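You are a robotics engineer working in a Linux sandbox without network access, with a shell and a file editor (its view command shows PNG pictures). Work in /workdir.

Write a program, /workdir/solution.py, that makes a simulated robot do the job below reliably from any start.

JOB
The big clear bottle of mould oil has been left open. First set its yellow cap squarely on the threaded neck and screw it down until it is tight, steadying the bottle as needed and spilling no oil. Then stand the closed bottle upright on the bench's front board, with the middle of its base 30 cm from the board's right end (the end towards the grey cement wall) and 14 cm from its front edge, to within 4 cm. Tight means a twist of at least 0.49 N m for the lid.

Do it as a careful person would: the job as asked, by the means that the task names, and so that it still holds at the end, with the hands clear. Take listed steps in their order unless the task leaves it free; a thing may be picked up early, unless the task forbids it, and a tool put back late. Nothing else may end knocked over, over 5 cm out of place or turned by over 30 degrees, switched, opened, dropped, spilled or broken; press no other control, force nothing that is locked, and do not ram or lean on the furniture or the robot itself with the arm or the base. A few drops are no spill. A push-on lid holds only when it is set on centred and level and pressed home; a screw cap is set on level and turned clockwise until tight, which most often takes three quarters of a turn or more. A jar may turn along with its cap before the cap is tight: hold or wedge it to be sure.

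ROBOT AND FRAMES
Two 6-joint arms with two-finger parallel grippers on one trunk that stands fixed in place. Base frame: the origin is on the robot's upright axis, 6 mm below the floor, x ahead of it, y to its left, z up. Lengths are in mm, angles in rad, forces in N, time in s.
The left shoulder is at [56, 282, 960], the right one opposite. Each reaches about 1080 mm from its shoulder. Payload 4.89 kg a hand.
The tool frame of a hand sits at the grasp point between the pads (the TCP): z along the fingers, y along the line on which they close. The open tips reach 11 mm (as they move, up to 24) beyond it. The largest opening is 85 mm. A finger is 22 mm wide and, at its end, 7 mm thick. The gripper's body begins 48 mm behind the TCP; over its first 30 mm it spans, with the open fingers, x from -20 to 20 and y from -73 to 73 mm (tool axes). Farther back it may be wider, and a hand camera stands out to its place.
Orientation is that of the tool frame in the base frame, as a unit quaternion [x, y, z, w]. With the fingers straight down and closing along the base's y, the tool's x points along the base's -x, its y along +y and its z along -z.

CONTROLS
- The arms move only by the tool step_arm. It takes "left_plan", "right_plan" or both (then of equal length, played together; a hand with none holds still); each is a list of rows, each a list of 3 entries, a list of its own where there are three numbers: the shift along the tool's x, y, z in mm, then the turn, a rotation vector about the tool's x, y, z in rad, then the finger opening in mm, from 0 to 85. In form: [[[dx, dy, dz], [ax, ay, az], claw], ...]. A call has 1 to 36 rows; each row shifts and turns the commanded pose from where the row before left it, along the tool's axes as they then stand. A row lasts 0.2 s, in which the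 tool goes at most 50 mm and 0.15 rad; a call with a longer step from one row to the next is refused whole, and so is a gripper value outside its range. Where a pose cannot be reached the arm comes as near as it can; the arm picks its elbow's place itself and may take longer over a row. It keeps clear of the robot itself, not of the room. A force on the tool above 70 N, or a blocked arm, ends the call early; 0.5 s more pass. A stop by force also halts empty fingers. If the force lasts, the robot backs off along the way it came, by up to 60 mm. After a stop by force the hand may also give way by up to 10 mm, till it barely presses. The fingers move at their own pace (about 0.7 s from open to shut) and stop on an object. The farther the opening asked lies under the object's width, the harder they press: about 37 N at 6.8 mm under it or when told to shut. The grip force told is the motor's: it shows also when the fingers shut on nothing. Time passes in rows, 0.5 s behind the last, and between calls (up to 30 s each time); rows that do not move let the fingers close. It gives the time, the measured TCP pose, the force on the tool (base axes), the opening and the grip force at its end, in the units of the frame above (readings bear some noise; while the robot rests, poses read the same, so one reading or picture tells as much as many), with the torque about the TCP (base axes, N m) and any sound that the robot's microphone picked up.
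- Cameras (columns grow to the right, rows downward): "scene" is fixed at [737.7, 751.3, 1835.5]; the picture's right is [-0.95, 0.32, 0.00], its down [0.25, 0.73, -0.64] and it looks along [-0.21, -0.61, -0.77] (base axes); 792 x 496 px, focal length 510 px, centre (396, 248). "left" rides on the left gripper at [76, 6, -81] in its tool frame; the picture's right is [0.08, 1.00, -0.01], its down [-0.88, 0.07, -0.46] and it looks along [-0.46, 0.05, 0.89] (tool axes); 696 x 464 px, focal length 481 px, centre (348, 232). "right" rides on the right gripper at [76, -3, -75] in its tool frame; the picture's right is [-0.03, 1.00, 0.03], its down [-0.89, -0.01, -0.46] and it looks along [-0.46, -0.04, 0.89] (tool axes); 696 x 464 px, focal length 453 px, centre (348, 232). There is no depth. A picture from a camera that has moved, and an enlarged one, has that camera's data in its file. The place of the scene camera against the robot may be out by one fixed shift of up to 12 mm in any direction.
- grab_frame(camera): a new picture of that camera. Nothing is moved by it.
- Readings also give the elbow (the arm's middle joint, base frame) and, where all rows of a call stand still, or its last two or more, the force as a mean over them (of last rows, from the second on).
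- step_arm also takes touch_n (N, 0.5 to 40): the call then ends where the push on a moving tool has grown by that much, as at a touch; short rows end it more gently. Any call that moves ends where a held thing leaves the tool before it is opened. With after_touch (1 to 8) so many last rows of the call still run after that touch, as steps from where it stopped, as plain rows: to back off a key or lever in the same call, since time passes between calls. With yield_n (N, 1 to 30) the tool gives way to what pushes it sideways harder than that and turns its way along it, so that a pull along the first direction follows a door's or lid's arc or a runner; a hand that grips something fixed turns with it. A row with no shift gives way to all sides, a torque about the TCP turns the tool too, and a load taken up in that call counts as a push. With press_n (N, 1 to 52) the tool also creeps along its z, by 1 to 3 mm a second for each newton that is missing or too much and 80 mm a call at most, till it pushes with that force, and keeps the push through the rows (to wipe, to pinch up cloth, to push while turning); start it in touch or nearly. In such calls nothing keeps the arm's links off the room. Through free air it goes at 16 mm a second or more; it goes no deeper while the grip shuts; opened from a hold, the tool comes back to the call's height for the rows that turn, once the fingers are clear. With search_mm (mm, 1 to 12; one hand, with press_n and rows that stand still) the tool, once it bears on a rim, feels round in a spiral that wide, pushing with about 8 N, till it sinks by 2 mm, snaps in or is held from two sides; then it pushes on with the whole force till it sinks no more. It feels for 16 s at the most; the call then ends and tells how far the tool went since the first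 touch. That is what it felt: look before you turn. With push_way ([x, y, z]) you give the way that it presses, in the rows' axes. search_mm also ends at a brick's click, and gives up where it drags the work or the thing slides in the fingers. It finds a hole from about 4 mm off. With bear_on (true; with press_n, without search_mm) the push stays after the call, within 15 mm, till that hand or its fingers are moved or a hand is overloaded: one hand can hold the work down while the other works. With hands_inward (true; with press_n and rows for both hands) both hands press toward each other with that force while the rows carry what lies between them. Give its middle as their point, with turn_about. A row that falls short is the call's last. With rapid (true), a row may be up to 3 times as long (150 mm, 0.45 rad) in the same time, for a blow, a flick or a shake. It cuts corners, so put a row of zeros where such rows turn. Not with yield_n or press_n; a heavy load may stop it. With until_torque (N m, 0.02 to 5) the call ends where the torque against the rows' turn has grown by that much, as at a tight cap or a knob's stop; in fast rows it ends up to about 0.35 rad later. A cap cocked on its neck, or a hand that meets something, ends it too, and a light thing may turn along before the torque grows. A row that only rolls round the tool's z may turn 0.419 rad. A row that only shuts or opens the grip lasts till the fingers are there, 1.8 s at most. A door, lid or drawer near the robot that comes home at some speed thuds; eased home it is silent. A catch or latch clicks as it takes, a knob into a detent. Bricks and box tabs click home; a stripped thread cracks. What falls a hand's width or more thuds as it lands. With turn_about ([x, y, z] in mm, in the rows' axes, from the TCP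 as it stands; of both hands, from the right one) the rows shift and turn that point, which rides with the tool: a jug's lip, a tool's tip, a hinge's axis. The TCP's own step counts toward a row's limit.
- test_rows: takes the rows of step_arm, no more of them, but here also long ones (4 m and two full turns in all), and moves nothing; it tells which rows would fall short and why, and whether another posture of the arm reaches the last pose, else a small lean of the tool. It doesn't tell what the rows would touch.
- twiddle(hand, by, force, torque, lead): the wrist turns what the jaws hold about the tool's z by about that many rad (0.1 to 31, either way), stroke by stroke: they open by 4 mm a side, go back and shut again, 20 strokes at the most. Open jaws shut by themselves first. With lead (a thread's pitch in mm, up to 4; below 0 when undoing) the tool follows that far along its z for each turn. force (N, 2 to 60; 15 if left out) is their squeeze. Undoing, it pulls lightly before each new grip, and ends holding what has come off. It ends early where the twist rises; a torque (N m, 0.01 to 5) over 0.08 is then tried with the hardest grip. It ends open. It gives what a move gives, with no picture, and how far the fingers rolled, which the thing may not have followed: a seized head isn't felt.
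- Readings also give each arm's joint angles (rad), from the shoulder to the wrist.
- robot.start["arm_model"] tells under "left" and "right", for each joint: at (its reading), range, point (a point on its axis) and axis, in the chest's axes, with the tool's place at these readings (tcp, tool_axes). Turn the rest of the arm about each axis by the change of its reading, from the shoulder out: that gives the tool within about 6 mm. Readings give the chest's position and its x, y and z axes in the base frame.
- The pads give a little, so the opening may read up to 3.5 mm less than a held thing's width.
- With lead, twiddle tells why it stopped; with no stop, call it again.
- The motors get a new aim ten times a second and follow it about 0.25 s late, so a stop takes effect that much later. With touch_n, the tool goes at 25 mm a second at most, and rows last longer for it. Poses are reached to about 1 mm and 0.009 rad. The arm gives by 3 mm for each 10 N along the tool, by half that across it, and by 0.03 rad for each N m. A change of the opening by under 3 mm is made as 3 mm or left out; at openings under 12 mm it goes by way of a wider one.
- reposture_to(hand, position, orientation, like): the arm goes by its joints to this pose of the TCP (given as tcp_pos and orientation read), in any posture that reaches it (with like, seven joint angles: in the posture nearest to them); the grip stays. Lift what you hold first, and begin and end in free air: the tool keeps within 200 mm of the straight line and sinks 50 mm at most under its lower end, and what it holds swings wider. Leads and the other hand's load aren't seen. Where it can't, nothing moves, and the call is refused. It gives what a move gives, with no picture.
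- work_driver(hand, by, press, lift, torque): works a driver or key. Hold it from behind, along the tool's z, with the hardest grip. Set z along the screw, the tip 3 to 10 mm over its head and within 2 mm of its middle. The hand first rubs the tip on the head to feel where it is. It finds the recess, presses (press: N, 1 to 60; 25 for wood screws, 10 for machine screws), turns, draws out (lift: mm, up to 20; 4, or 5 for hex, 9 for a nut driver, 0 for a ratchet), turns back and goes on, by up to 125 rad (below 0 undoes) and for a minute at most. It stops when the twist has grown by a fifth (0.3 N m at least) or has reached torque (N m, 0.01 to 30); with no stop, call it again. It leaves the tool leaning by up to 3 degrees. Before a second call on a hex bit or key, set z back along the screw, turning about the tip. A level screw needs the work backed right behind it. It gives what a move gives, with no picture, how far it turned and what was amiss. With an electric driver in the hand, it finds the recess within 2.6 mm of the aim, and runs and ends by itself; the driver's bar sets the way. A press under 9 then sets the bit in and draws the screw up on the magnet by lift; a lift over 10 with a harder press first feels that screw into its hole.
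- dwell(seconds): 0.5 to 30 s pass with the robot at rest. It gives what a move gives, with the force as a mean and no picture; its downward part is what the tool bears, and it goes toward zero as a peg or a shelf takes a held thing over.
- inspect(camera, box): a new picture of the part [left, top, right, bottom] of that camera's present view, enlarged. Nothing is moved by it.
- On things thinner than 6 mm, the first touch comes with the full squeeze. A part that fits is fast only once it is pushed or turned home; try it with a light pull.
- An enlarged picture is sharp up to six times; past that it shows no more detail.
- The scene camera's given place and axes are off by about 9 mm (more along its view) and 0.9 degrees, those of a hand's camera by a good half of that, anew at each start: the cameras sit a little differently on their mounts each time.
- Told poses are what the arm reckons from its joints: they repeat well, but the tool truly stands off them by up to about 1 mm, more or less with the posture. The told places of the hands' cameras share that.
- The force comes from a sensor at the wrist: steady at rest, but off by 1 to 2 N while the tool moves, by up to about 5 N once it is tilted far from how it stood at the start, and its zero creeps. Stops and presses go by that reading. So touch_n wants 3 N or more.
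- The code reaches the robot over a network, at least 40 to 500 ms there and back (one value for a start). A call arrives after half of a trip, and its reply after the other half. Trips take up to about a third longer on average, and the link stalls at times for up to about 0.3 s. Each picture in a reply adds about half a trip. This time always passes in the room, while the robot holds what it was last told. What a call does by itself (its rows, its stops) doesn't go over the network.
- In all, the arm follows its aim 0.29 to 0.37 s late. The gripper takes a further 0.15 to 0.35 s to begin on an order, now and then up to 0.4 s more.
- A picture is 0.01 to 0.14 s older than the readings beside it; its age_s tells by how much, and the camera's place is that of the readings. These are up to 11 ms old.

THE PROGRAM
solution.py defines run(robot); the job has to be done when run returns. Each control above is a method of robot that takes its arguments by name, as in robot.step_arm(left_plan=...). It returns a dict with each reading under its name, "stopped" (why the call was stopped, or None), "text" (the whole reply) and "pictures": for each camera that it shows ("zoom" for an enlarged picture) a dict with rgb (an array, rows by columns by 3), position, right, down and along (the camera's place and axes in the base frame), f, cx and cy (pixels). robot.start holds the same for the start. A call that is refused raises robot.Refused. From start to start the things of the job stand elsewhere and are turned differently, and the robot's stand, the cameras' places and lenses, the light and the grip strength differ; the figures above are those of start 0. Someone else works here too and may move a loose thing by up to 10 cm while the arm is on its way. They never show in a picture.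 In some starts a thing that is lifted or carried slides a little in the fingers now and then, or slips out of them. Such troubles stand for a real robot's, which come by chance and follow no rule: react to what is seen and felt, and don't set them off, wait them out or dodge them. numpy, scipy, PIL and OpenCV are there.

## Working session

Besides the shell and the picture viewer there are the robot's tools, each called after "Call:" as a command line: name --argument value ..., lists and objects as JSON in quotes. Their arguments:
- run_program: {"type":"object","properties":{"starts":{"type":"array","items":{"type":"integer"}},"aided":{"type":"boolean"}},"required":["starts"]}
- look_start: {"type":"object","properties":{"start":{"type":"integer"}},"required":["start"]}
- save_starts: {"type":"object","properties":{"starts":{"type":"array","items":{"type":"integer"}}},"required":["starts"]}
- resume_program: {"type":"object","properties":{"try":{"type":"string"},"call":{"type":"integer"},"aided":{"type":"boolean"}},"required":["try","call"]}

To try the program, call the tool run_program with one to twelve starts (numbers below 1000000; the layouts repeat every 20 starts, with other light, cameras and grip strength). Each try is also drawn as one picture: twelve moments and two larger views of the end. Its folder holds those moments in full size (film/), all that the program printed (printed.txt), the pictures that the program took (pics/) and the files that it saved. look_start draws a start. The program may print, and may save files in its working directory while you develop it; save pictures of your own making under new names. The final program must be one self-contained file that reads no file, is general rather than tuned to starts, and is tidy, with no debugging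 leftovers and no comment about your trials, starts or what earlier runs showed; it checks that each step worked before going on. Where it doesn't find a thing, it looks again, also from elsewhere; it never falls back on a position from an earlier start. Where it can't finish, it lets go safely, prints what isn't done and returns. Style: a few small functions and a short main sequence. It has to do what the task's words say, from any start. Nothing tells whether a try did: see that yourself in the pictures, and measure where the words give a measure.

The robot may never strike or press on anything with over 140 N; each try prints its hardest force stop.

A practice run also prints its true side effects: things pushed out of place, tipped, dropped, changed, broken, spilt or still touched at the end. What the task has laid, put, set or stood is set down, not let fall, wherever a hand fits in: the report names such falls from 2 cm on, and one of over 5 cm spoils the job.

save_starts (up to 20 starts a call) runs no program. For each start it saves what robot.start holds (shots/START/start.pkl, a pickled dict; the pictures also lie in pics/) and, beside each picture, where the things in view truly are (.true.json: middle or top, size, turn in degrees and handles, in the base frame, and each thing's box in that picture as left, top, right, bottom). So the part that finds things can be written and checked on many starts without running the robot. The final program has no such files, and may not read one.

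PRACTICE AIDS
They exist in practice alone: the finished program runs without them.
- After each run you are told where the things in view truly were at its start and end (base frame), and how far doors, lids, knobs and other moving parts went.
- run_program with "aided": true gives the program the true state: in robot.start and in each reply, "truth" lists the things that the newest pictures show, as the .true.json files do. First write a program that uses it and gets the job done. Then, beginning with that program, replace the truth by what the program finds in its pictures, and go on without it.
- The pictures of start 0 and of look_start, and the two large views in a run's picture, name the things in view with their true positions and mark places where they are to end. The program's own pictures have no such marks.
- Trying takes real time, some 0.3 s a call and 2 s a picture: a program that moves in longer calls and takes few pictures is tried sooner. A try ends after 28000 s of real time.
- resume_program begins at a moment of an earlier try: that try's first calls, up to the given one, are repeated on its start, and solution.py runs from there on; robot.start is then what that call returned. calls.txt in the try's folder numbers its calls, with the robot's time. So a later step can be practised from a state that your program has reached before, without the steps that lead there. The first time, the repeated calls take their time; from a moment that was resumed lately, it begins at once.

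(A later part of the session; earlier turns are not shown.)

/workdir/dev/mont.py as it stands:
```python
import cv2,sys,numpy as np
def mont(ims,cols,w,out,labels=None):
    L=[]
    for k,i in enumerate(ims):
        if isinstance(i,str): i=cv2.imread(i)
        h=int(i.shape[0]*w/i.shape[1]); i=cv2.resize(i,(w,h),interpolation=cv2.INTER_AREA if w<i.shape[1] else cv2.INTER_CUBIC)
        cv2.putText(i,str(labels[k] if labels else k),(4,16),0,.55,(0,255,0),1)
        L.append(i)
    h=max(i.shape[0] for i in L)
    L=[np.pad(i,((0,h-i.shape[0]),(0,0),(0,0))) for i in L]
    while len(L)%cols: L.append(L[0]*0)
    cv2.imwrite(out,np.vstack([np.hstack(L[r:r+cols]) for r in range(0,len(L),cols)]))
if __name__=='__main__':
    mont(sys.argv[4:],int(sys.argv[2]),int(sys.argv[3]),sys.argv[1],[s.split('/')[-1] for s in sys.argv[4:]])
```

```bash
cd /workdir; for s in 1 2 3 5 6 8 9 10 14 15; do echo "== $s: $(grep -E '^(27|38|39) |^off|^board' runs/010_start$s/printed.txt | sed -E 's/ left [0-9.]+//; s/\] \[[-0-9., ]+\] F/] F/; s/ T .*//' | tr '\n' ' ') $(grep -m1 seated runs/010_start$s/printed.txt | sed 's/.*lid//')"; done; grep -E -A2 '^(30|32|34) ' runs/010_start16/printed.txt | cut -c1-260;  python3 dev/mont.py dev/a.png 2 800 $(ls runs/010_start4/film/*.png | tail -n 1) $(ls runs/010_start16/film/*.png | tail -n 1) $(ls runs/010_start3/film/*.png | tail -n 1) $(ls runs/010_start6/film/*.png | tail -n 1)
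```

```text
== 1: 27 move->[600. 172. 819.] [599.7, 171.8, 828.7] F [0.3, 0.8, 0.4] board [809.0, 829.0] off [0 0 0] 38 move->[ 592.  595. 1145.] [591.8, 595.4, 1145.0] F [-0.5, 0.5, 0.1] 39 move->[ 592.  595. 1109.] [591.8, 595.5, 1134.5] F [0.5, 0.4, 0.7]  ': ([592.0, 596.0, 1119.0], 36.0, 0, [1109.0, 1130.0])}
== 2: 27 move->[673. 148. 803.] [672.9, 147.9, 813.8] F [0.3, -0.3, 1.1] board [793.0, 813.0] off [0 2 0] 38 move->[ 598.  551. 1121.] [597.3, 551.3, 1121.9] F [0.2, -0.3, -0.1] 39 move->[ 598.  551. 1085.] [597.3, 551.2, 1111.4] F [0.0, -0.5, 0.7]  ': ([597.0, 551.0, 1095.0], 54.0, 0, [1085.0, 1106.0])}
== 3: 27 move->[639.  73. 801.] [639.2, 72.7, 811.0] F [0.5, 0.6, 0.3] board [790.0, 811.0] off [0 1 0] 38 move->[ 689.  475. 1132.] [688.9, 475.1, 1131.6] F [-0.4, -0.2, -0.3] 39 move->[ 689.  475. 1096.] [688.7, 475.0, 1122.1] F [-0.5, -0.2, 0.7]  ': ([688.0, 475.0, 1107.0], 38.0, 0, [1096.0, 1118.0])}
== 5: 27 move->[635.  41. 802.] [635.3, 40.8, 812.7] F [-0.3, 0.1, 1.2] board [792.0, 812.0] off [0 0 0] 38 move->[ 652.  428. 1118.] [652.3, 428.7, 1118.2] F [-0.5, 0.0, 1.0] 39 move->[ 652.  428. 1082.] [651.6, 428.9, 1106.7] F [-0.6, 0.1, 1.3]  ': ([652.0, 429.0, 1080.0], 36.0, 0, [1070.0, 1090.0])}
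== 6: 27 move->[657. 182. 794.] [656.5, 182.0, 806.3] F [0.4, 0.4, 0.3] board [785.0, 804.0] off [0 2 0] 38 move->[ 662.  471. 1104.] [661.3, 471.1, 1103.9] F [0.1, -0.2, -0.6] 39 move->[ 662.  471. 1068.] [661.5, 471.2, 1094.2] F [0.4, -0.6, 0.6]  ': ([661.0, 471.0, 1078.0], 49.0, 0, [1068.0, 1087.0])}
== 8: 27 move->[672.  64. 820.] [672.2, 63.9, 829.6] F [-0.2, -0.3, 1.3] board [809.0, 830.0] off [0 1 0] 38 move->[ 633.  378. 1151.] [633.1, 377.2, 1151.0] F [-0.2, -0.4, 0.3] 39 move->[ 633.  378. 1115.] [633.5, 377.2, 1140.4] F [0.0, -0.6, 1.0]  ': ([634.0, 377.0, 1126.0], 59.0, 0, [1115.0, 1137.0])}
== 9: 27 move->[690.  50. 787.] [689.7, 50.1, 796.2] F [-0.4, 0.8, 1.1] board [777.0, 797.0] off [0 2 0] 38 move->[ 718.  485. 1111.] [717.5, 484.7, 1111.4] F [-0.1, 0.0, 0.4] 39 move->[ 718.  485. 1075.] [717.8, 484.6, 1099.3] F [0.1, 0.5, 1.0]  ': ([719.0, 485.0, 1085.0], 37.0, 0, [1074.0, 1095.0])}
== 10: 27 move->[633. 159. 805.] [633.0, 159.1, 814.5] F [0.2, -0.3, 0.8] board [794.0, 815.0] off [0 1 0] 38 move->[ 649.  495. 1133.] [648.8, 494.3, 1133.3] F [0.2, -0.2, 0.0] 39 move->[ 649.  495. 1097.] [649.0, 494.6, 1109.4] F [-0.3, 0.0, 0.4]  ': ([649.0, 494.0, 1094.0], 44.0, 0, [1084.0, 1105.0])}
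== 14: 27 move->[605. 100. 832.] [605.8, 99.9, 842.9] F [0.0, 0.6, 0.3] board [822.0, 842.0] off [0 1 0] 38 move->[ 661.  453. 1148.] [660.7, 453.9, 1148.2] F [0.3, 0.3, 0.8] 39 move->[ 661.  453. 1112.] [660.5, 454.1, 1138.4] F [0.5, 0.2, 0.7]  ': ([661.0, 454.0, 1122.0], 40.0, 0, [1112.0, 1132.0])}
== 15: 27 move->[624. 110. 787.] [624.3, 109.8, 796.6] F [0.2, 0.1, 0.8] board [776.0, 797.0] off [0 2 0] 38 move->[ 614.  498. 1112.] [614.3, 497.5, 1111.9] F [-0.1, 0.1, -0.4] 39 move->[ 614.  498. 1076.] [614.3, 497.4, 1101.0] F [0.1, 0.0, 0.6]  ': ([614.0, 498.0, 1086.0], 50.0, 1, [1076.0, 1097.0])}
30 move->[601.5 184.2 841.3] left 55.4 [601.4, 184.1, 841.4] [0.0, 1.0, -0.001, -0.002] F [0.4, 0.4, 1.0] T [-0.04, 0.06, -0.02] w 41.0 34.7 q [0.182, 0.443, 0.0, 1.854, 2.293, 1.567, 0.182] None
   held {'oil bottle': ([589.0, 622.0, 972.0], 168.0, 0, [815.0, 1129.0]), 'lid': ([601.0, 184.0, 826.0], -81.0, 0, [815.0, 837.0])}
32 move->[ 601.  184. 1209.] left 59.3 [600.3, 183.4, 1208.4] [0.0, 1.0, 0.001, 0.0] F [0.3, 0.0, 0.6] T [0.0, 0.06, -0.01] w 41.0 34.7 q [0.185, 0.213, 0.0, 1.166, 1.379, 1.573, 0.185] None
    ["left joints allow a turn about the tool's z of: [3.142, -2.793]"]
   held {'oil bottle': ([589.0, 622.0, 972.0], 168.0, 0, [815.0, 1129.0]), 'lid': ([600.0, 183.0, 1193.0], -81.0, 0, [1182.0, 1204.0])}
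34 move->[ 589.  622. 1209.] left 61.3 [597.4, 310.1, 1209.1] [0.0, 1.0, -0.003, 0.001] F [0.6, -0.5, 1.0] T [0.08, 0.08, 0.0] w 10.9 1.7 q [-0.047, 0.106, 0.0, 1.29, 1.398, 1.566, -0.047] stopped in row 7 (left hand): the held thing left the tool; the command
    ["left joints allow a turn about the tool's z of: [2.967, -2.967]", 'heard: thud', 'stopped in row 7 (left hand): the held thing left the tool; the commanded pose is now the measured one']
   heldring {'oil bottle': ([589.0, 622.0, 972.0], 168.0, 0, [815.0, 1129.0]), 'lid': ([504.0, 257.0, 826.0], -98.0, 180, [816.0, 837.0])}
```

View /workdir/dev/a.png

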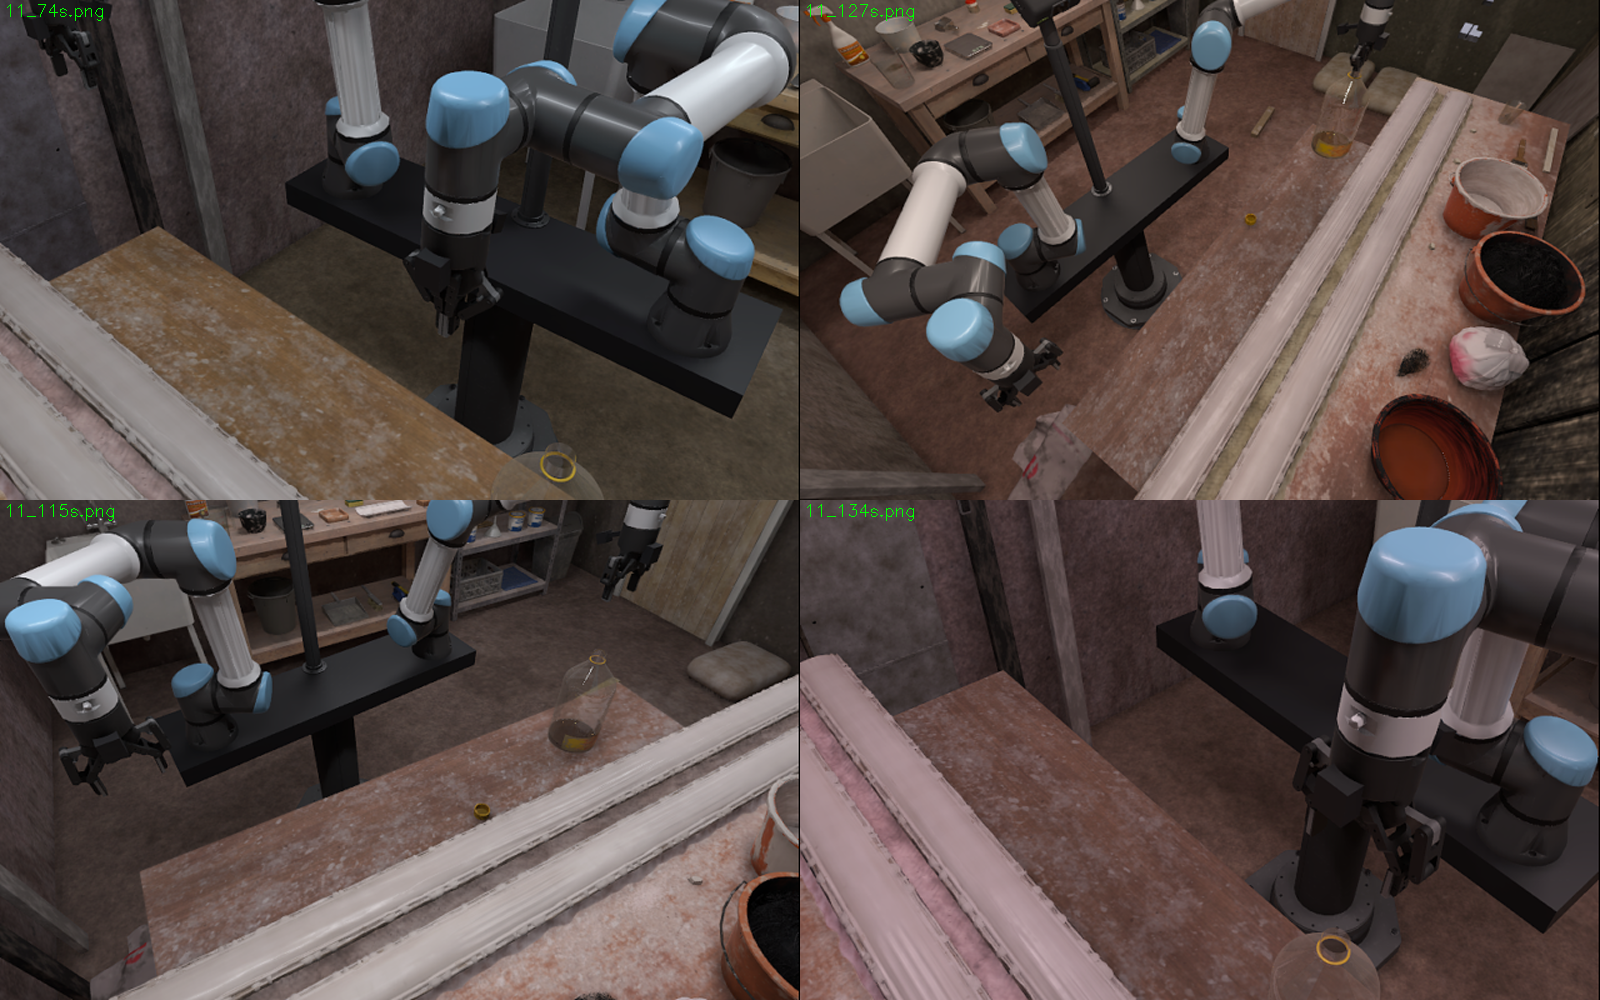

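```bash
cd /workdir; cat > dev/data.py <<'E'
import pickle,glob,cv2,numpy as np,sys
sys.path.insert(0,'/workdir/dev')
from mont import mont
STARTS=[1,2,3,4,5,6,8,9,10,14,15,16]
def load(s,run='010'):
    D=pickle.load(open(f'/workdir/runs/{run}_start{s}/data.pkl','rb'))
    for d in D: d['pic']['rgb']=cv2.imdecode(d['pic']['rgb'],1)
    return D
def proj(c,P):
    d=np.asarray(P,float)-c['position'];z=d@c['along']
    return np.stack([c['cx']+c['f']*(d@c['right'])/z,c['cy']+c['f']*(d@c['down'])/z],-1)
def top(t): return np.array([*t['centre'][:2],t['foot_top_z'][1]])
def crop(c,P,mm=45,img=None):
    u=proj(c,P);h=int(mm*c['f']/np.linalg.norm(P-c['position']))
    return cv2.getRectSubPix(np.ascontiguousarray(c['rgb'][...,::-1]) if img is None else img,(2*h,2*h),tuple(map(float,u)))
E
cd dev; python3 - <<'E'
from data import *
L=[];lab=[]
for s in STARTS:
    D=load(s)
    for i in (1,2,3,4,6): L.append(crop(D[i]['pic'],top(D[i]['truth']['oil bottle'])-[0,0,24],36));lab.append(f'{s}:{i}')
    for i in (7,9,10,13,15):
        if i<len(D) and 'lid' in D[i]['truth']: L.append(crop(D[i]['pic'],np.array(D[i]['truth']['lid']['centre']),36))
        else: L.append(L[0]*0)
        lab.append(f'{s}:{i}')
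mont(L,10,160,'a.png',lab)
mont([load(s)[0]['pic']['rgb'][...,::-1] for s in STARTS],4,400,'b.png',STARTS)
E
```

```text
(no output)
```

View /workdir/dev/a.png

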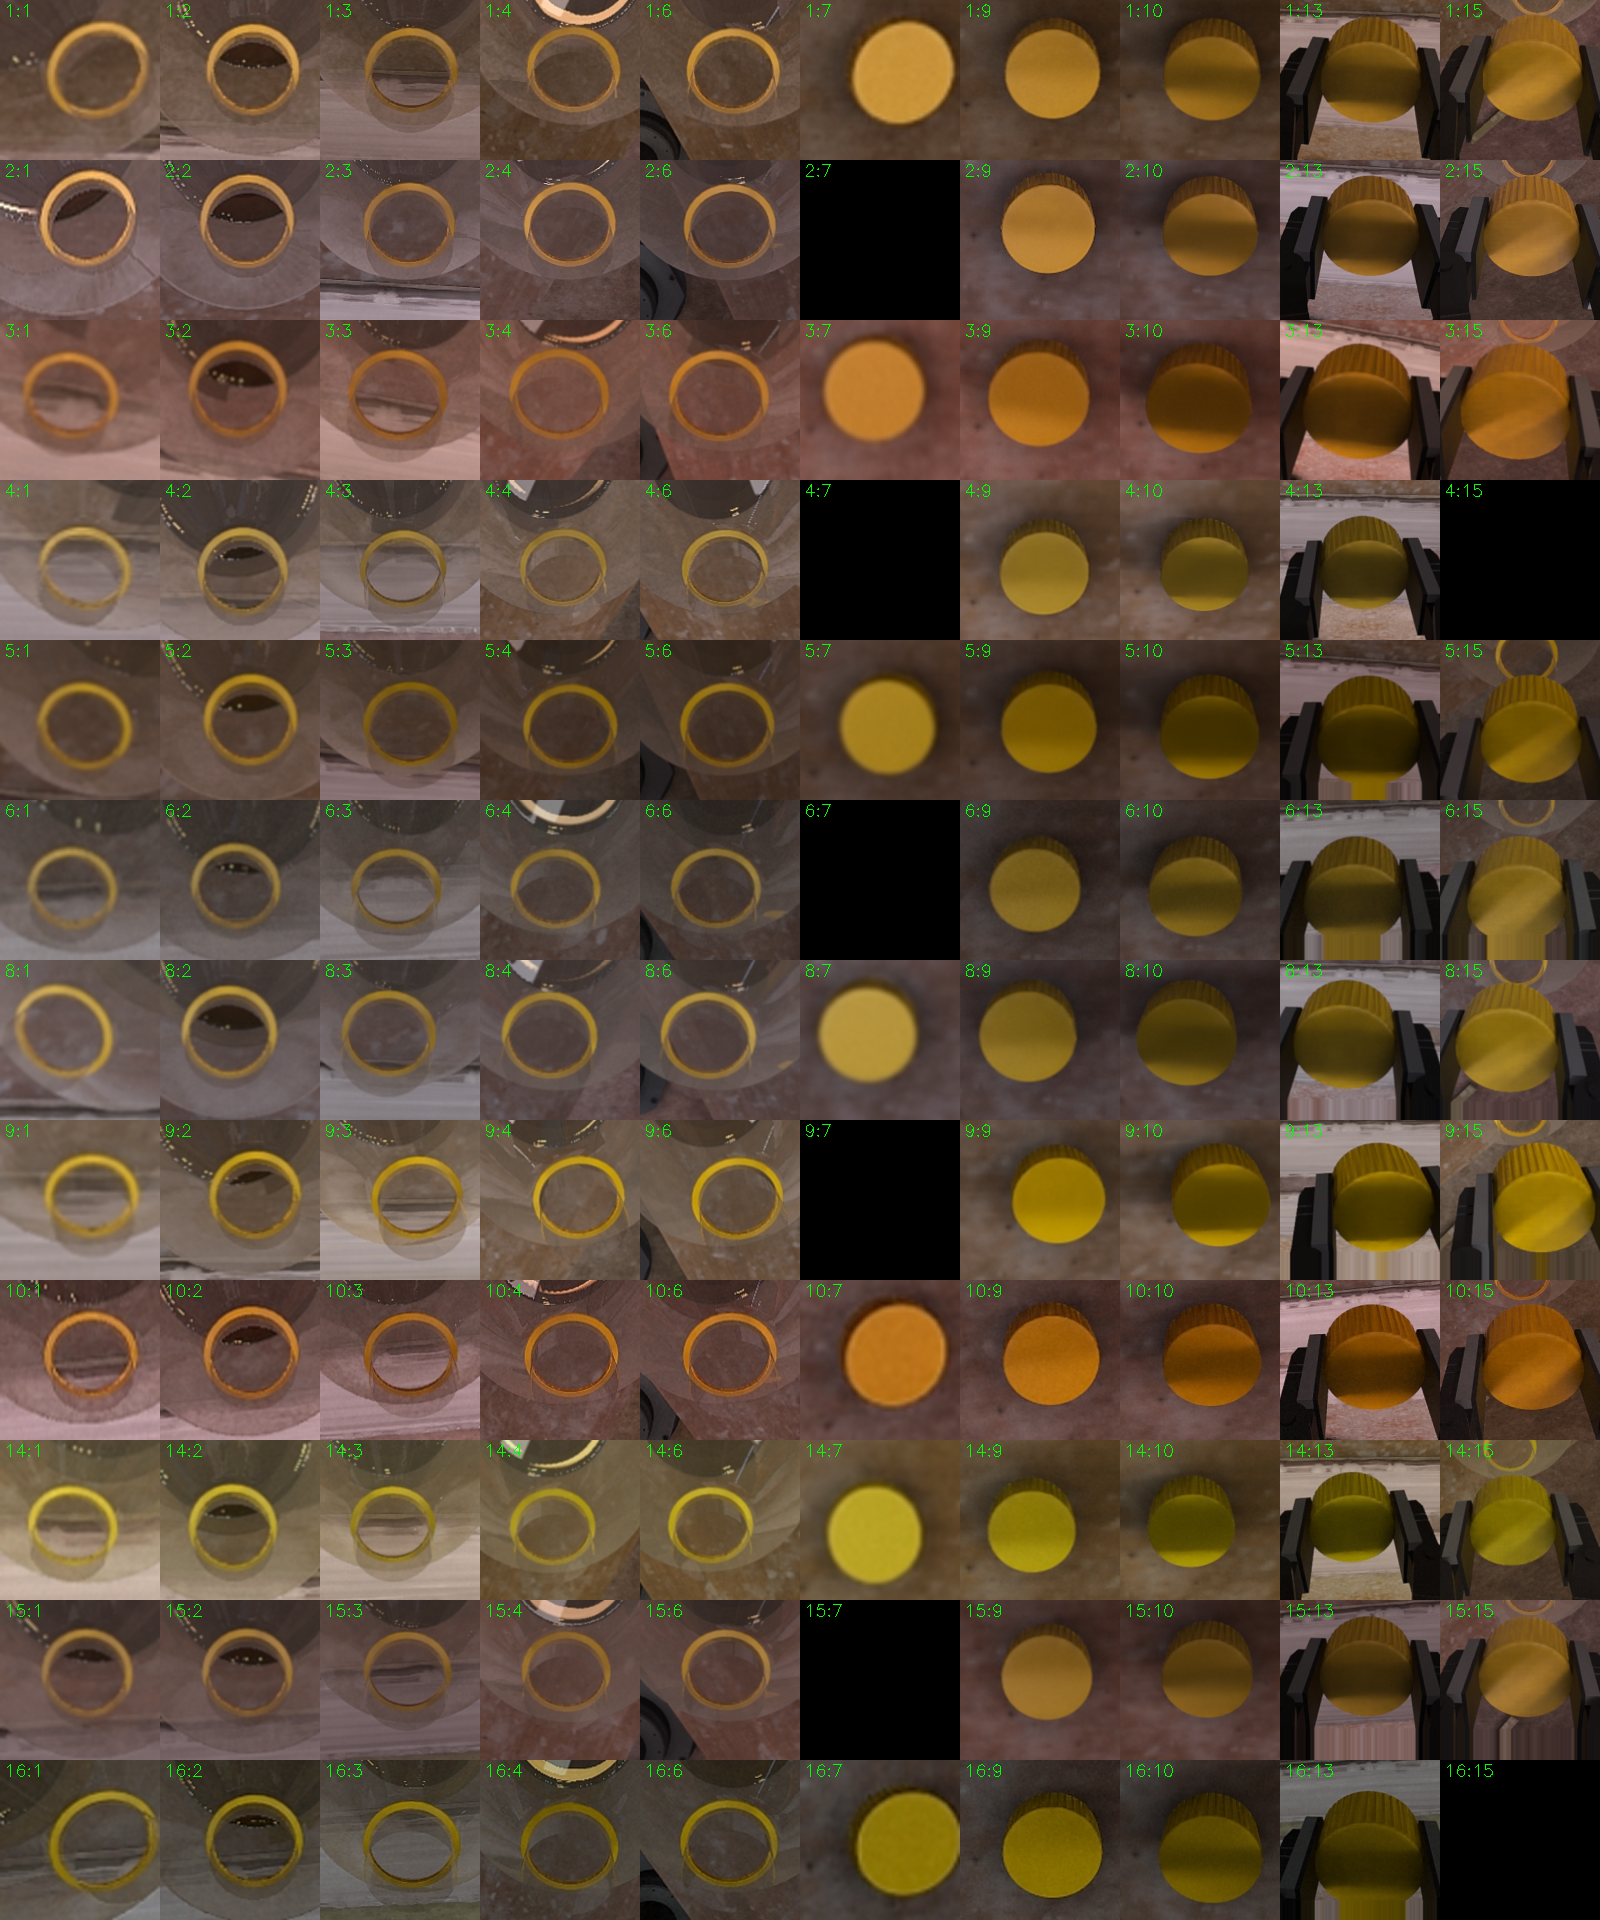

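View /workdir/dev/b.png

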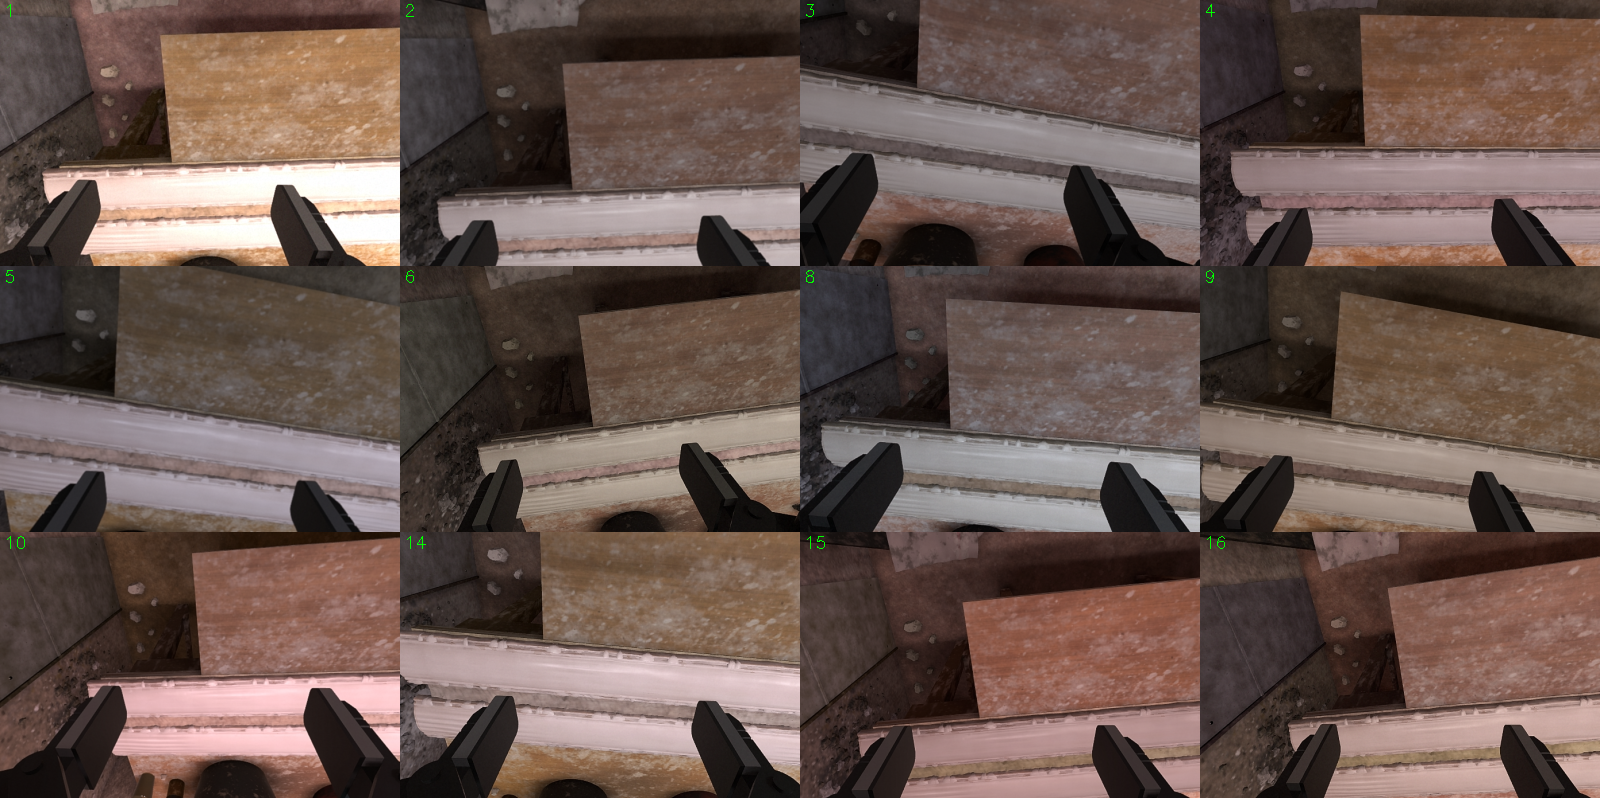

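```bash
cd /workdir/dev; cat > vis.py <<'E'
import cv2
import numpy as np
from scipy.ndimage import gaussian_filter1d, map_coordinates
from scipy.optimize import least_squares
from scipy.spatial.transform import Rotation as Rot

UP = np.array([0.0, 0.0, 1.0])
RADIUS = {"cap": 19.7, "ring": 20.0}
TALL = {"cap": 1.04, "ring": 0.10}

def unit(v):
    return v / np.linalg.norm(v, axis=-1, keepdims=True)

def circle(count):
    angles = np.arange(count) * 2 * np.pi / count
    return np.c_[np.cos(angles), np.sin(angles)]

def project(view, points):
    local = (points - view["at"]) @ view["axes"]
    return view["f"] * local[..., :2] / local[..., 2:] + view["centre"]

def rays(view, pixels):
    flat = (pixels - view["centre"]) / view["f"]
    return unit(flat @ view["axes"][:, :2].T + view["axes"][:, 2])

def rims(view, kind, middle, radius, axis=UP):
    across = np.linalg.svd([axis])[2][1:]
    rim, half = middle + radius * RIM @ across, axis * radius * TALL[kind] / 2
    return project(view, np.r_[rim + half, rim - half])
RIM=circle(90); WAYS=circle(180)

def outside(pixels, shape):
    return (pixels @ WAYS.T - (shape @ WAYS.T).max(0)).max(1)

def along_hull(pixels, count=120):
    hull = cv2.convexHull(pixels.astype(np.float32))[:, 0]
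    hull = np.r_[hull, hull[:1]]
    run = np.r_[0, np.cumsum(np.linalg.norm(np.diff(hull, axis=0), axis=1))]
    at = np.linspace(0, run[-1], count, endpoint=False)
    return np.c_[np.interp(at, run, hull[:, 0]), np.interp(at, run, hull[:, 1])]

def sample(image, pixels):
    return map_coordinates(image, [pixels[..., 1], pixels[..., 0]], order=1, mode="nearest")

def in_picture(view, pixels, margin=4):
    return ((pixels > margin) & (pixels < np.array(view["rgb"].shape[1::-1]) - 1 - margin)).all(-1)

def yellowness(rgb):
    red, green, blue = cv2.split(cv2.GaussianBlur(rgb.astype(np.float32), (0, 0), 1.0))
    return (green - blue) / (green + blue + 12)

def blobs(view, kind):
    size = 25 if kind == "ring" else 11
    disc = cv2.getStructuringElement(cv2.MORPH_ELLIPSE, (size, size))
    image = cv2.morphologyEx(view["yellow"], cv2.MORPH_TOPHAT if kind == "ring" else cv2.MORPH_OPEN, disc)
    for level in np.geomspace(0.04, 0.3, 8) if kind == "ring" else np.geomspace(0.1, 0.7, 12):
        for contour in cv2.findContours((image > level).astype(np.uint8), cv2.RETR_LIST, cv2.CHAIN_APPROX_NONE)[0]:
            narrow, wide = sorted(cv2.minAreaRect(contour)[1])
            if narrow > 14 and wide < min(2.3 * narrow, 300):
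                yield along_hull(contour[:, 0])

def normals(outline):
    tangent = unit(np.roll(outline, -2, 0) - np.roll(outline, 2, 0))
    return tangent[:, ::-1] * [1, -1]

def contrast(view, kind, outline):
    size = np.ptp(outline, axis=0).mean()
    step = normals(outline) * max(size * 0.03, 1.5)
    seen = in_picture(view, outline)
    if seen.mean() < 0.6:
        return 0
    inner, outer = sample(view["yellow"], outline - step), sample(view["yellow"], outline + 2 * step)
    core = sample(view["yellow"], (outline + outline.mean(0)) / 2)
    gain = inner - np.maximum(outer, core) if kind == "ring" else np.minimum(inner, core) - outer
    return np.percentile(gain[seen], 25)

def edges(view, outline, reach):
    steps = np.arange(-reach, reach + 0.1, 0.25)
    lines = outline[:, None] + normals(outline)[:, None] * steps[:, None]
    fall = -gaussian_filter1d(sample(view["yellow"], lines), 2, order=1, mode="nearest")
    near = np.exp(-0.5 * ((steps - steps[fall.argmax(1), None]) / 2.0) ** 2)
    sharp = sum(gaussian_filter1d(sample(plane, lines), 3, order=1, mode="nearest") ** 2 for plane in cv2.split(view["rgb"].astype(np.float32)))
    found = lines[np.arange(len(lines)), (sharp * near).argmax(1)]
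    return found[in_picture(view, found) & in_picture(view, outline)]

def fit(view, kind, pixels, middle, radius, axis=UP, free=False):
    def pose(x):
        return x[:3], radius, unit(axis + x[3:] @ np.linalg.svd([axis])[2][1:] / 30) if free else axis
    got = least_squares(lambda x: outside(pixels, rims(view, kind, *pose(x))), np.r_[middle, [0, 0] * free],
                        loss="cauchy", f_scale=0.7, max_nfev=40)
    return pose(got.x)[0], pose(got.x)[2], got.fun

def spot(view, kind, radius=None, ok=lambda p: True):
    radius = radius or RADIUS[kind]
    best = None
    scored = sorted(((contrast(view, kind, o), o) for o in blobs(view, kind)), key=lambda c: -c[0])
    for score, outline in scored[:5]:
        if score < 0.01: break
        way = unit(rays(view, outline).mean(0))
        middle = view["at"] + way * 1.1 * radius / np.linalg.norm(rays(view, outline) - way, axis=1).mean()
        pixels = outline[in_picture(view, outline)]
        size = np.ptp(outline, axis=0).mean()
        for reach in (3 + size * 0.08, 3):
            middle = fit(view, kind, pixels, middle, radius)[0]
            outline = along_hull(rims(view, kind, middle, radius))
            pixels = edges(view, outline, reach)
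        middle, _, miss = fit(view, kind, pixels, middle, radius)
        c=contrast(view, kind, outline); g=(np.abs(miss) < 1.0).mean()
        if best is None or c*g > best["score"]:
            best = dict(score=c*g, c=c, g=g, middle=middle, pixels=pixels, view=view, kind=kind, miss=miss)
    return best

def as_view(p):
    return dict(at=np.array(p["position"], float), axes=np.c_[p["right"], p["down"], p["along"]], f=p["f"],
                centre=np.array([p["cx"], p["cy"]]) - 0.5, rgb=p["rgb"], yellow=yellowness(p["rgb"]))
E
cat > t1.py <<'E'
from data import *
from vis import *
import time
L=[];lab=[];S={}
for s in STARTS:
    D=load(s); out=f'{s}: ';t=time.time()
    for i,d in enumerate(D):
        v=as_view(d['pic'])
        for kind in {'scan':['ring'],'ring':['ring'],'capfar':['cap'],'cap':['cap'],'held':['cap'],'heldring':['cap','ring']}.get(d['tag'],[]):
            b=spot(v,kind)
            if b is None: out+=f'{i}{kind[0]} NONE|';continue
            out+=f"{i}{kind[0]} {b['c']*100:.0f} {b['g']*100:.0f}|"
            S[s,i,kind]=dict(b,view={k:x for k,x in v.items() if k not in('rgb','yellow')},tcp=d['tcp'],quat=d['quat'],truth=d['truth'])
            if (i,kind) in((1,'ring'),(3,'ring'),(4,'ring'),(7,'cap'),(9,'cap'),(11,'cap'),(15,'cap'),(15,'ring')):
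                im=cv2.resize(np.ascontiguousarray(v['rgb'][...,::-1]),None,fx=2,fy=2)
                for p,m in zip(b['pixels'],b['miss']): cv2.circle(im,tuple(np.round(p*2+.5).astype(int).tolist()),1,(0,255,0) if abs(m)<1 else (255,0,255),-1)
                h=int(np.ptp(b['pixels'],axis=0).max()*2.5)
                L.append(cv2.getRectSubPix(im,(h,h),tuple((b['pixels'].mean(0)*2).tolist())));lab.append(f'{s}:{i}')
    print(out,round(time.time()-t,1))
pickle.dump(S,open('S.pkl','wb'))
mont(L[:46],8,200,'a.png',lab)
E
python3 t1.py
```

```text
1: 1r 13 98|2r 10 93|3r 17 97|4r 12 91|5r 11 92|6r 17 100|7c 18 90|8c 23 92|9c 29 95|10c 34 88|11c 31 78|12c 27 80|13c 36 79|14c 37 72|14r 9 87|15c 26 75|15r 9 95| 4.8
2: 1r 14 98|2r 13 99|3r 18 97|4r 18 98|5r 16 100|6r 19 99|7c 14 77|8c 27 92|9c 31 95|10c 36 82|11c 34 79|12c 26 74|13c 36 75|14c 28 73|14r 14 92|15c 5 46|15r 12 90| 3.5
3: 1r 15 100|2r 16 96|3r 24 96|4r 22 99|5r 16 99|6r 27 100|7c 27 88|8c 33 88|9c 42 96|10c 50 88|11c 43 74|12c 36 81|13c 45 84|14c 40 84|14r 23 95|15c 30 85|15r 18 100| 3.2
4: 1r 14 92|2r 14 88|3r 20 96|4r 13 91|5r 12 82|6r 16 91|7c 21 96|8c 25 87|9c 32 96|10c 37 84|11c 35 72|12c 31 82|13c 40 88|14c 16 78|14r 0 81| 3.1
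5: 1r 25 100|2r 23 100|3r 36 99|4r 37 99|5r 25 100|6r 38 100|7c 30 86|8c 46 94|9c 55 98|10c 61 82|11c 56 73|12c 52 67|13c 63 76|14c 63 79|14r 21 86|15c 48 76|15r 21 84| 3.8
6: 1r 15 96|2r 16 99|3r 20 95|4r 18 100|5r 14 96|6r 21 98|7c 24 81|8c 28 94|9c 37 98|10c 43 85|11c 38 66|12c 27 75|13c 26 80|14c 27 78|14r 22 97|15c 29 82|15r 16 100| 3.5
8: 1r 18 100|2r 17 99|3r 26 98|4r 25 98|5r 18 100|6r 27 99|7c 25 78|8c 37 94|9c 41 98|10c 53 82|11c 42 76|12c 36 78|13c 47 85|14c 48 75|14r 17 88|15c 39 79|15r 18 90| 3.4
9: 1r 26 97|2r 30 100|3r 37 98|4r 41 98|5r 29 100|6r 41 99|7c 42 81|8c 53 94|9c 62 96|10c 67 82|11c 63 71|12c 60 76|13c 70 74|14c 70 76|14r 39 98|15c 54 80|15r 39 99| 3.6
10: 1r 23 82|2r 21 94|3r 28 95|4r 31 100|5r 23 99|6r 30 99|7c 34 82|8c 41 94|9c 53 96|10c 60 85|11c 57 78|12c 51 78|13c 62 82|14c 57 80|14r 30 96|15c 40 87|15r 28 100| 3.2
14: 1r 21 98|2r 22 93|3r 28 97|4r 23 98|5r 18 97|6r 27 99|7c 30 100|8c 37 90|9c 46 96|10c 54 87|11c 50 81|12c 46 90|13c 60 91|14c 57 88|14r 29 98|15c 42 90|15r 19 100| 3.4
15: 1r 13 100|2r 13 94|3r 19 98|4r 16 98|5r 13 96|6r 19 100|7c 23 98|8c 27 90|9c 33 96|10c 41 90|11c 38 75|12c 34 85|13c 41 83|14c 37 85|14r 17 94|15c 27 82|15r 14 98| 3.3
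16: 1r 37 94|2r 31 92|3r 39 94|4r 38 95|5r 31 98|6r 46 95|7c 46 83|8c 55 95|9c 63 97|10c 65 87|11c 64 67|12c 57 72|13c 64 69|14c 32 92|14r -4 87|15c 2 51|15r 39 100| 2.7
```

View /workdir/dev/a.png

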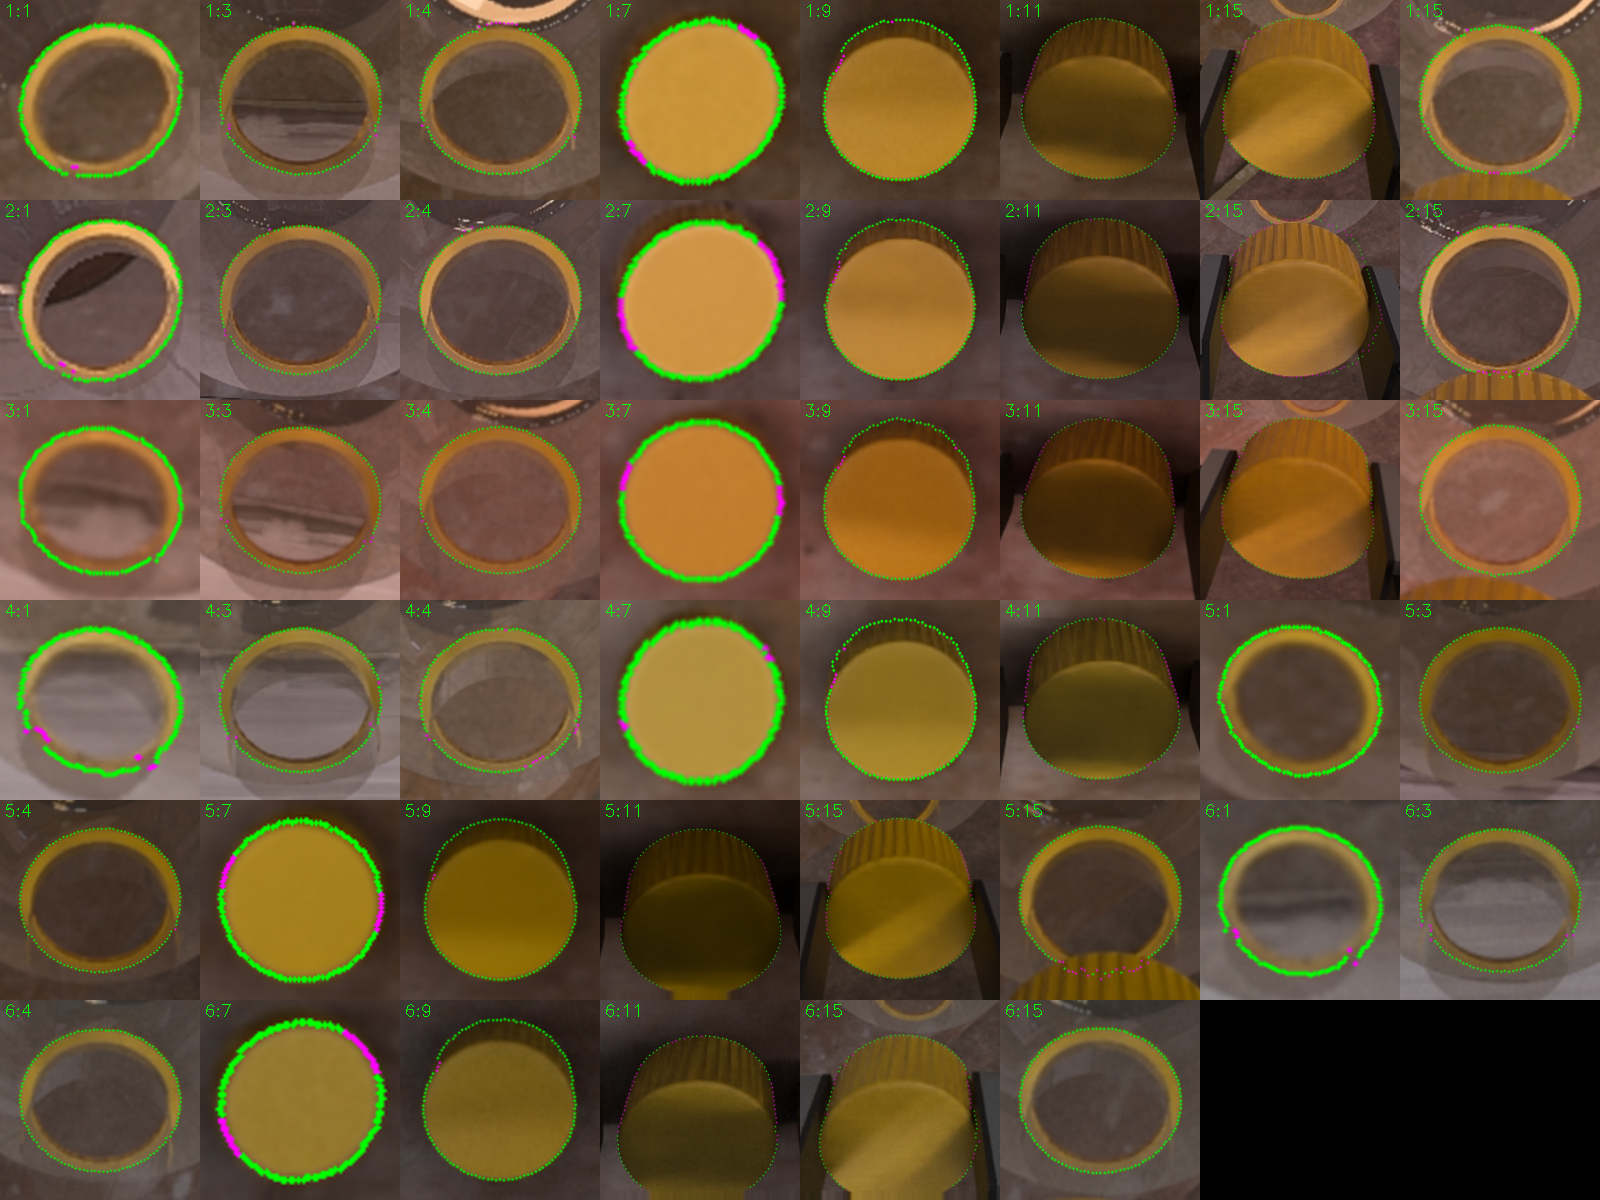

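```bash
cd /workdir/dev; cat > t2.py <<'E'
from data import *
import vis
from vis import *
S=pickle.load(open('S.pkl','rb'))
def shape(view,m,r,prof):
    return project(view,np.vstack([m+np.c_[RIM*r*a,np.full(90,r*b)] for a,b in prof]))
for i in (9,10,11,13):
  X=[]
  for s in STARTS:
    b=S[s,i,'cap']
    g=least_squares(lambda x:outside(b['pixels'],shape(b['view'],x[:3],19.7,[(1,x[3]/2),(x[4],-x[3]/2)])),np.r_[b['middle'],1,1],loss='cauchy',f_scale=.7)
    X.append([*g.x[3:],np.median(abs(g.fun)),(abs(g.fun)<1).mean()])
  print(i,np.round(np.median(X,0),3),np.round(np.std(X,0),3))
b=S[1,13,'cap'];print(np.round(b['miss'],1))
c=b['pixels']-b['pixels'].mean(0);print(np.round(np.degrees(np.arctan2(c[::10,1],c[::10,0]))))
for i in (3,4,6):
  X=[]
  for s in STARTS:
    b=S[s,i,'ring']
    g=least_squares(lambda x:outside(b['pixels'],shape(b['view'],x[:3],20,[(1,x[3]/2),(1,-x[3]/2)])),np.r_[b['middle'],.1],loss='cauchy',f_scale=.7)
    X.append([*g.x[3:],np.median(abs(g.fun)),(abs(g.fun)<1).mean()])
  print(i,np.round(np.median(X,0),3),np.round(np.std(X,0),3))
D=load(2);cv2.imwrite('a.png',np.hstack([cv2.resize(crop(D[15]['pic'],np.array(D[15]['truth']['lid']['centre']),30),(600,600),interpolation=cv2.INTER_CUBIC),cv2.resize(crop(load(16)[14]['pic'],S[16,14,'cap']['middle'],40),(600,600),interpolation=cv2.INTER_CUBIC)]))
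E
python3 t2.py
```

```text
9 [0.957 0.999 0.151 0.958] [0.022 0.007 0.019 0.011]
10 [0.941 1.02  0.214 0.975] [0.011 0.006 0.043 0.021]
11 [0.936 1.018 0.274 0.967] [0.011 0.005 0.045 0.028]
13 [1.008 1.021 0.197 0.901] [0.016 0.007 0.062 0.057]
[-0.5 -1.  -1.2 -1.2 -0.9 -1.2 -0.7 -0.2 -0.2 -0.  -0.   0.2  0.2  0.1
  0.1  0.1  0.3  0.   0.  -0.  -0.1  0.1  0.1  0.1  0.1  0.  -0.  -0.
 -0.3 -0.1  0.2  0.1  0.4  0.1  0.   0.  -0.   0.2 -0.1  0.1  0.1  0.1
  0.  -0.   0.2 -0.1  0.1 -0.2  0.  -0.  -0.6 -1.1 -0.7 -0.9 -0.5  0.2
 -0.6  0.1 -0.3 -1.3 -2.2  1.1 -1.6  0.9 -1.5  1.2  1.3  1.   0.8  1.1
  0.3  0.8  0.1  0.1  0.4 -0.1 -0.  -0.   0.  -0.2 -0.2 -0.4 -0.2 -0.1
  0.4  0.2 -0.3  0.8  0.3 -0.2  0.1 -0.3 -0.3 -0.   0.  -1.2 -0.4 -0.1
 -0.6  0.2  0.5  0.1  0.6  0.4  1.4  1.7  1.7  3.   2.2  1.7  1.5  1.5
  1.7  2.   1.7  0.7 -0.3 -0.2 -0.3 -0.5]
[  16.   45.   74.  105.  135.  164. -165. -134. -105.  -76.  -46.  -15.]
3 [0.015 0.134 0.967] [0.016 0.015 0.011]
4 [0.018 0.131 0.988] [0.027 0.019 0.03 ]
6 [0.007 0.117 0.992] [0.016 0.014 0.026]
```

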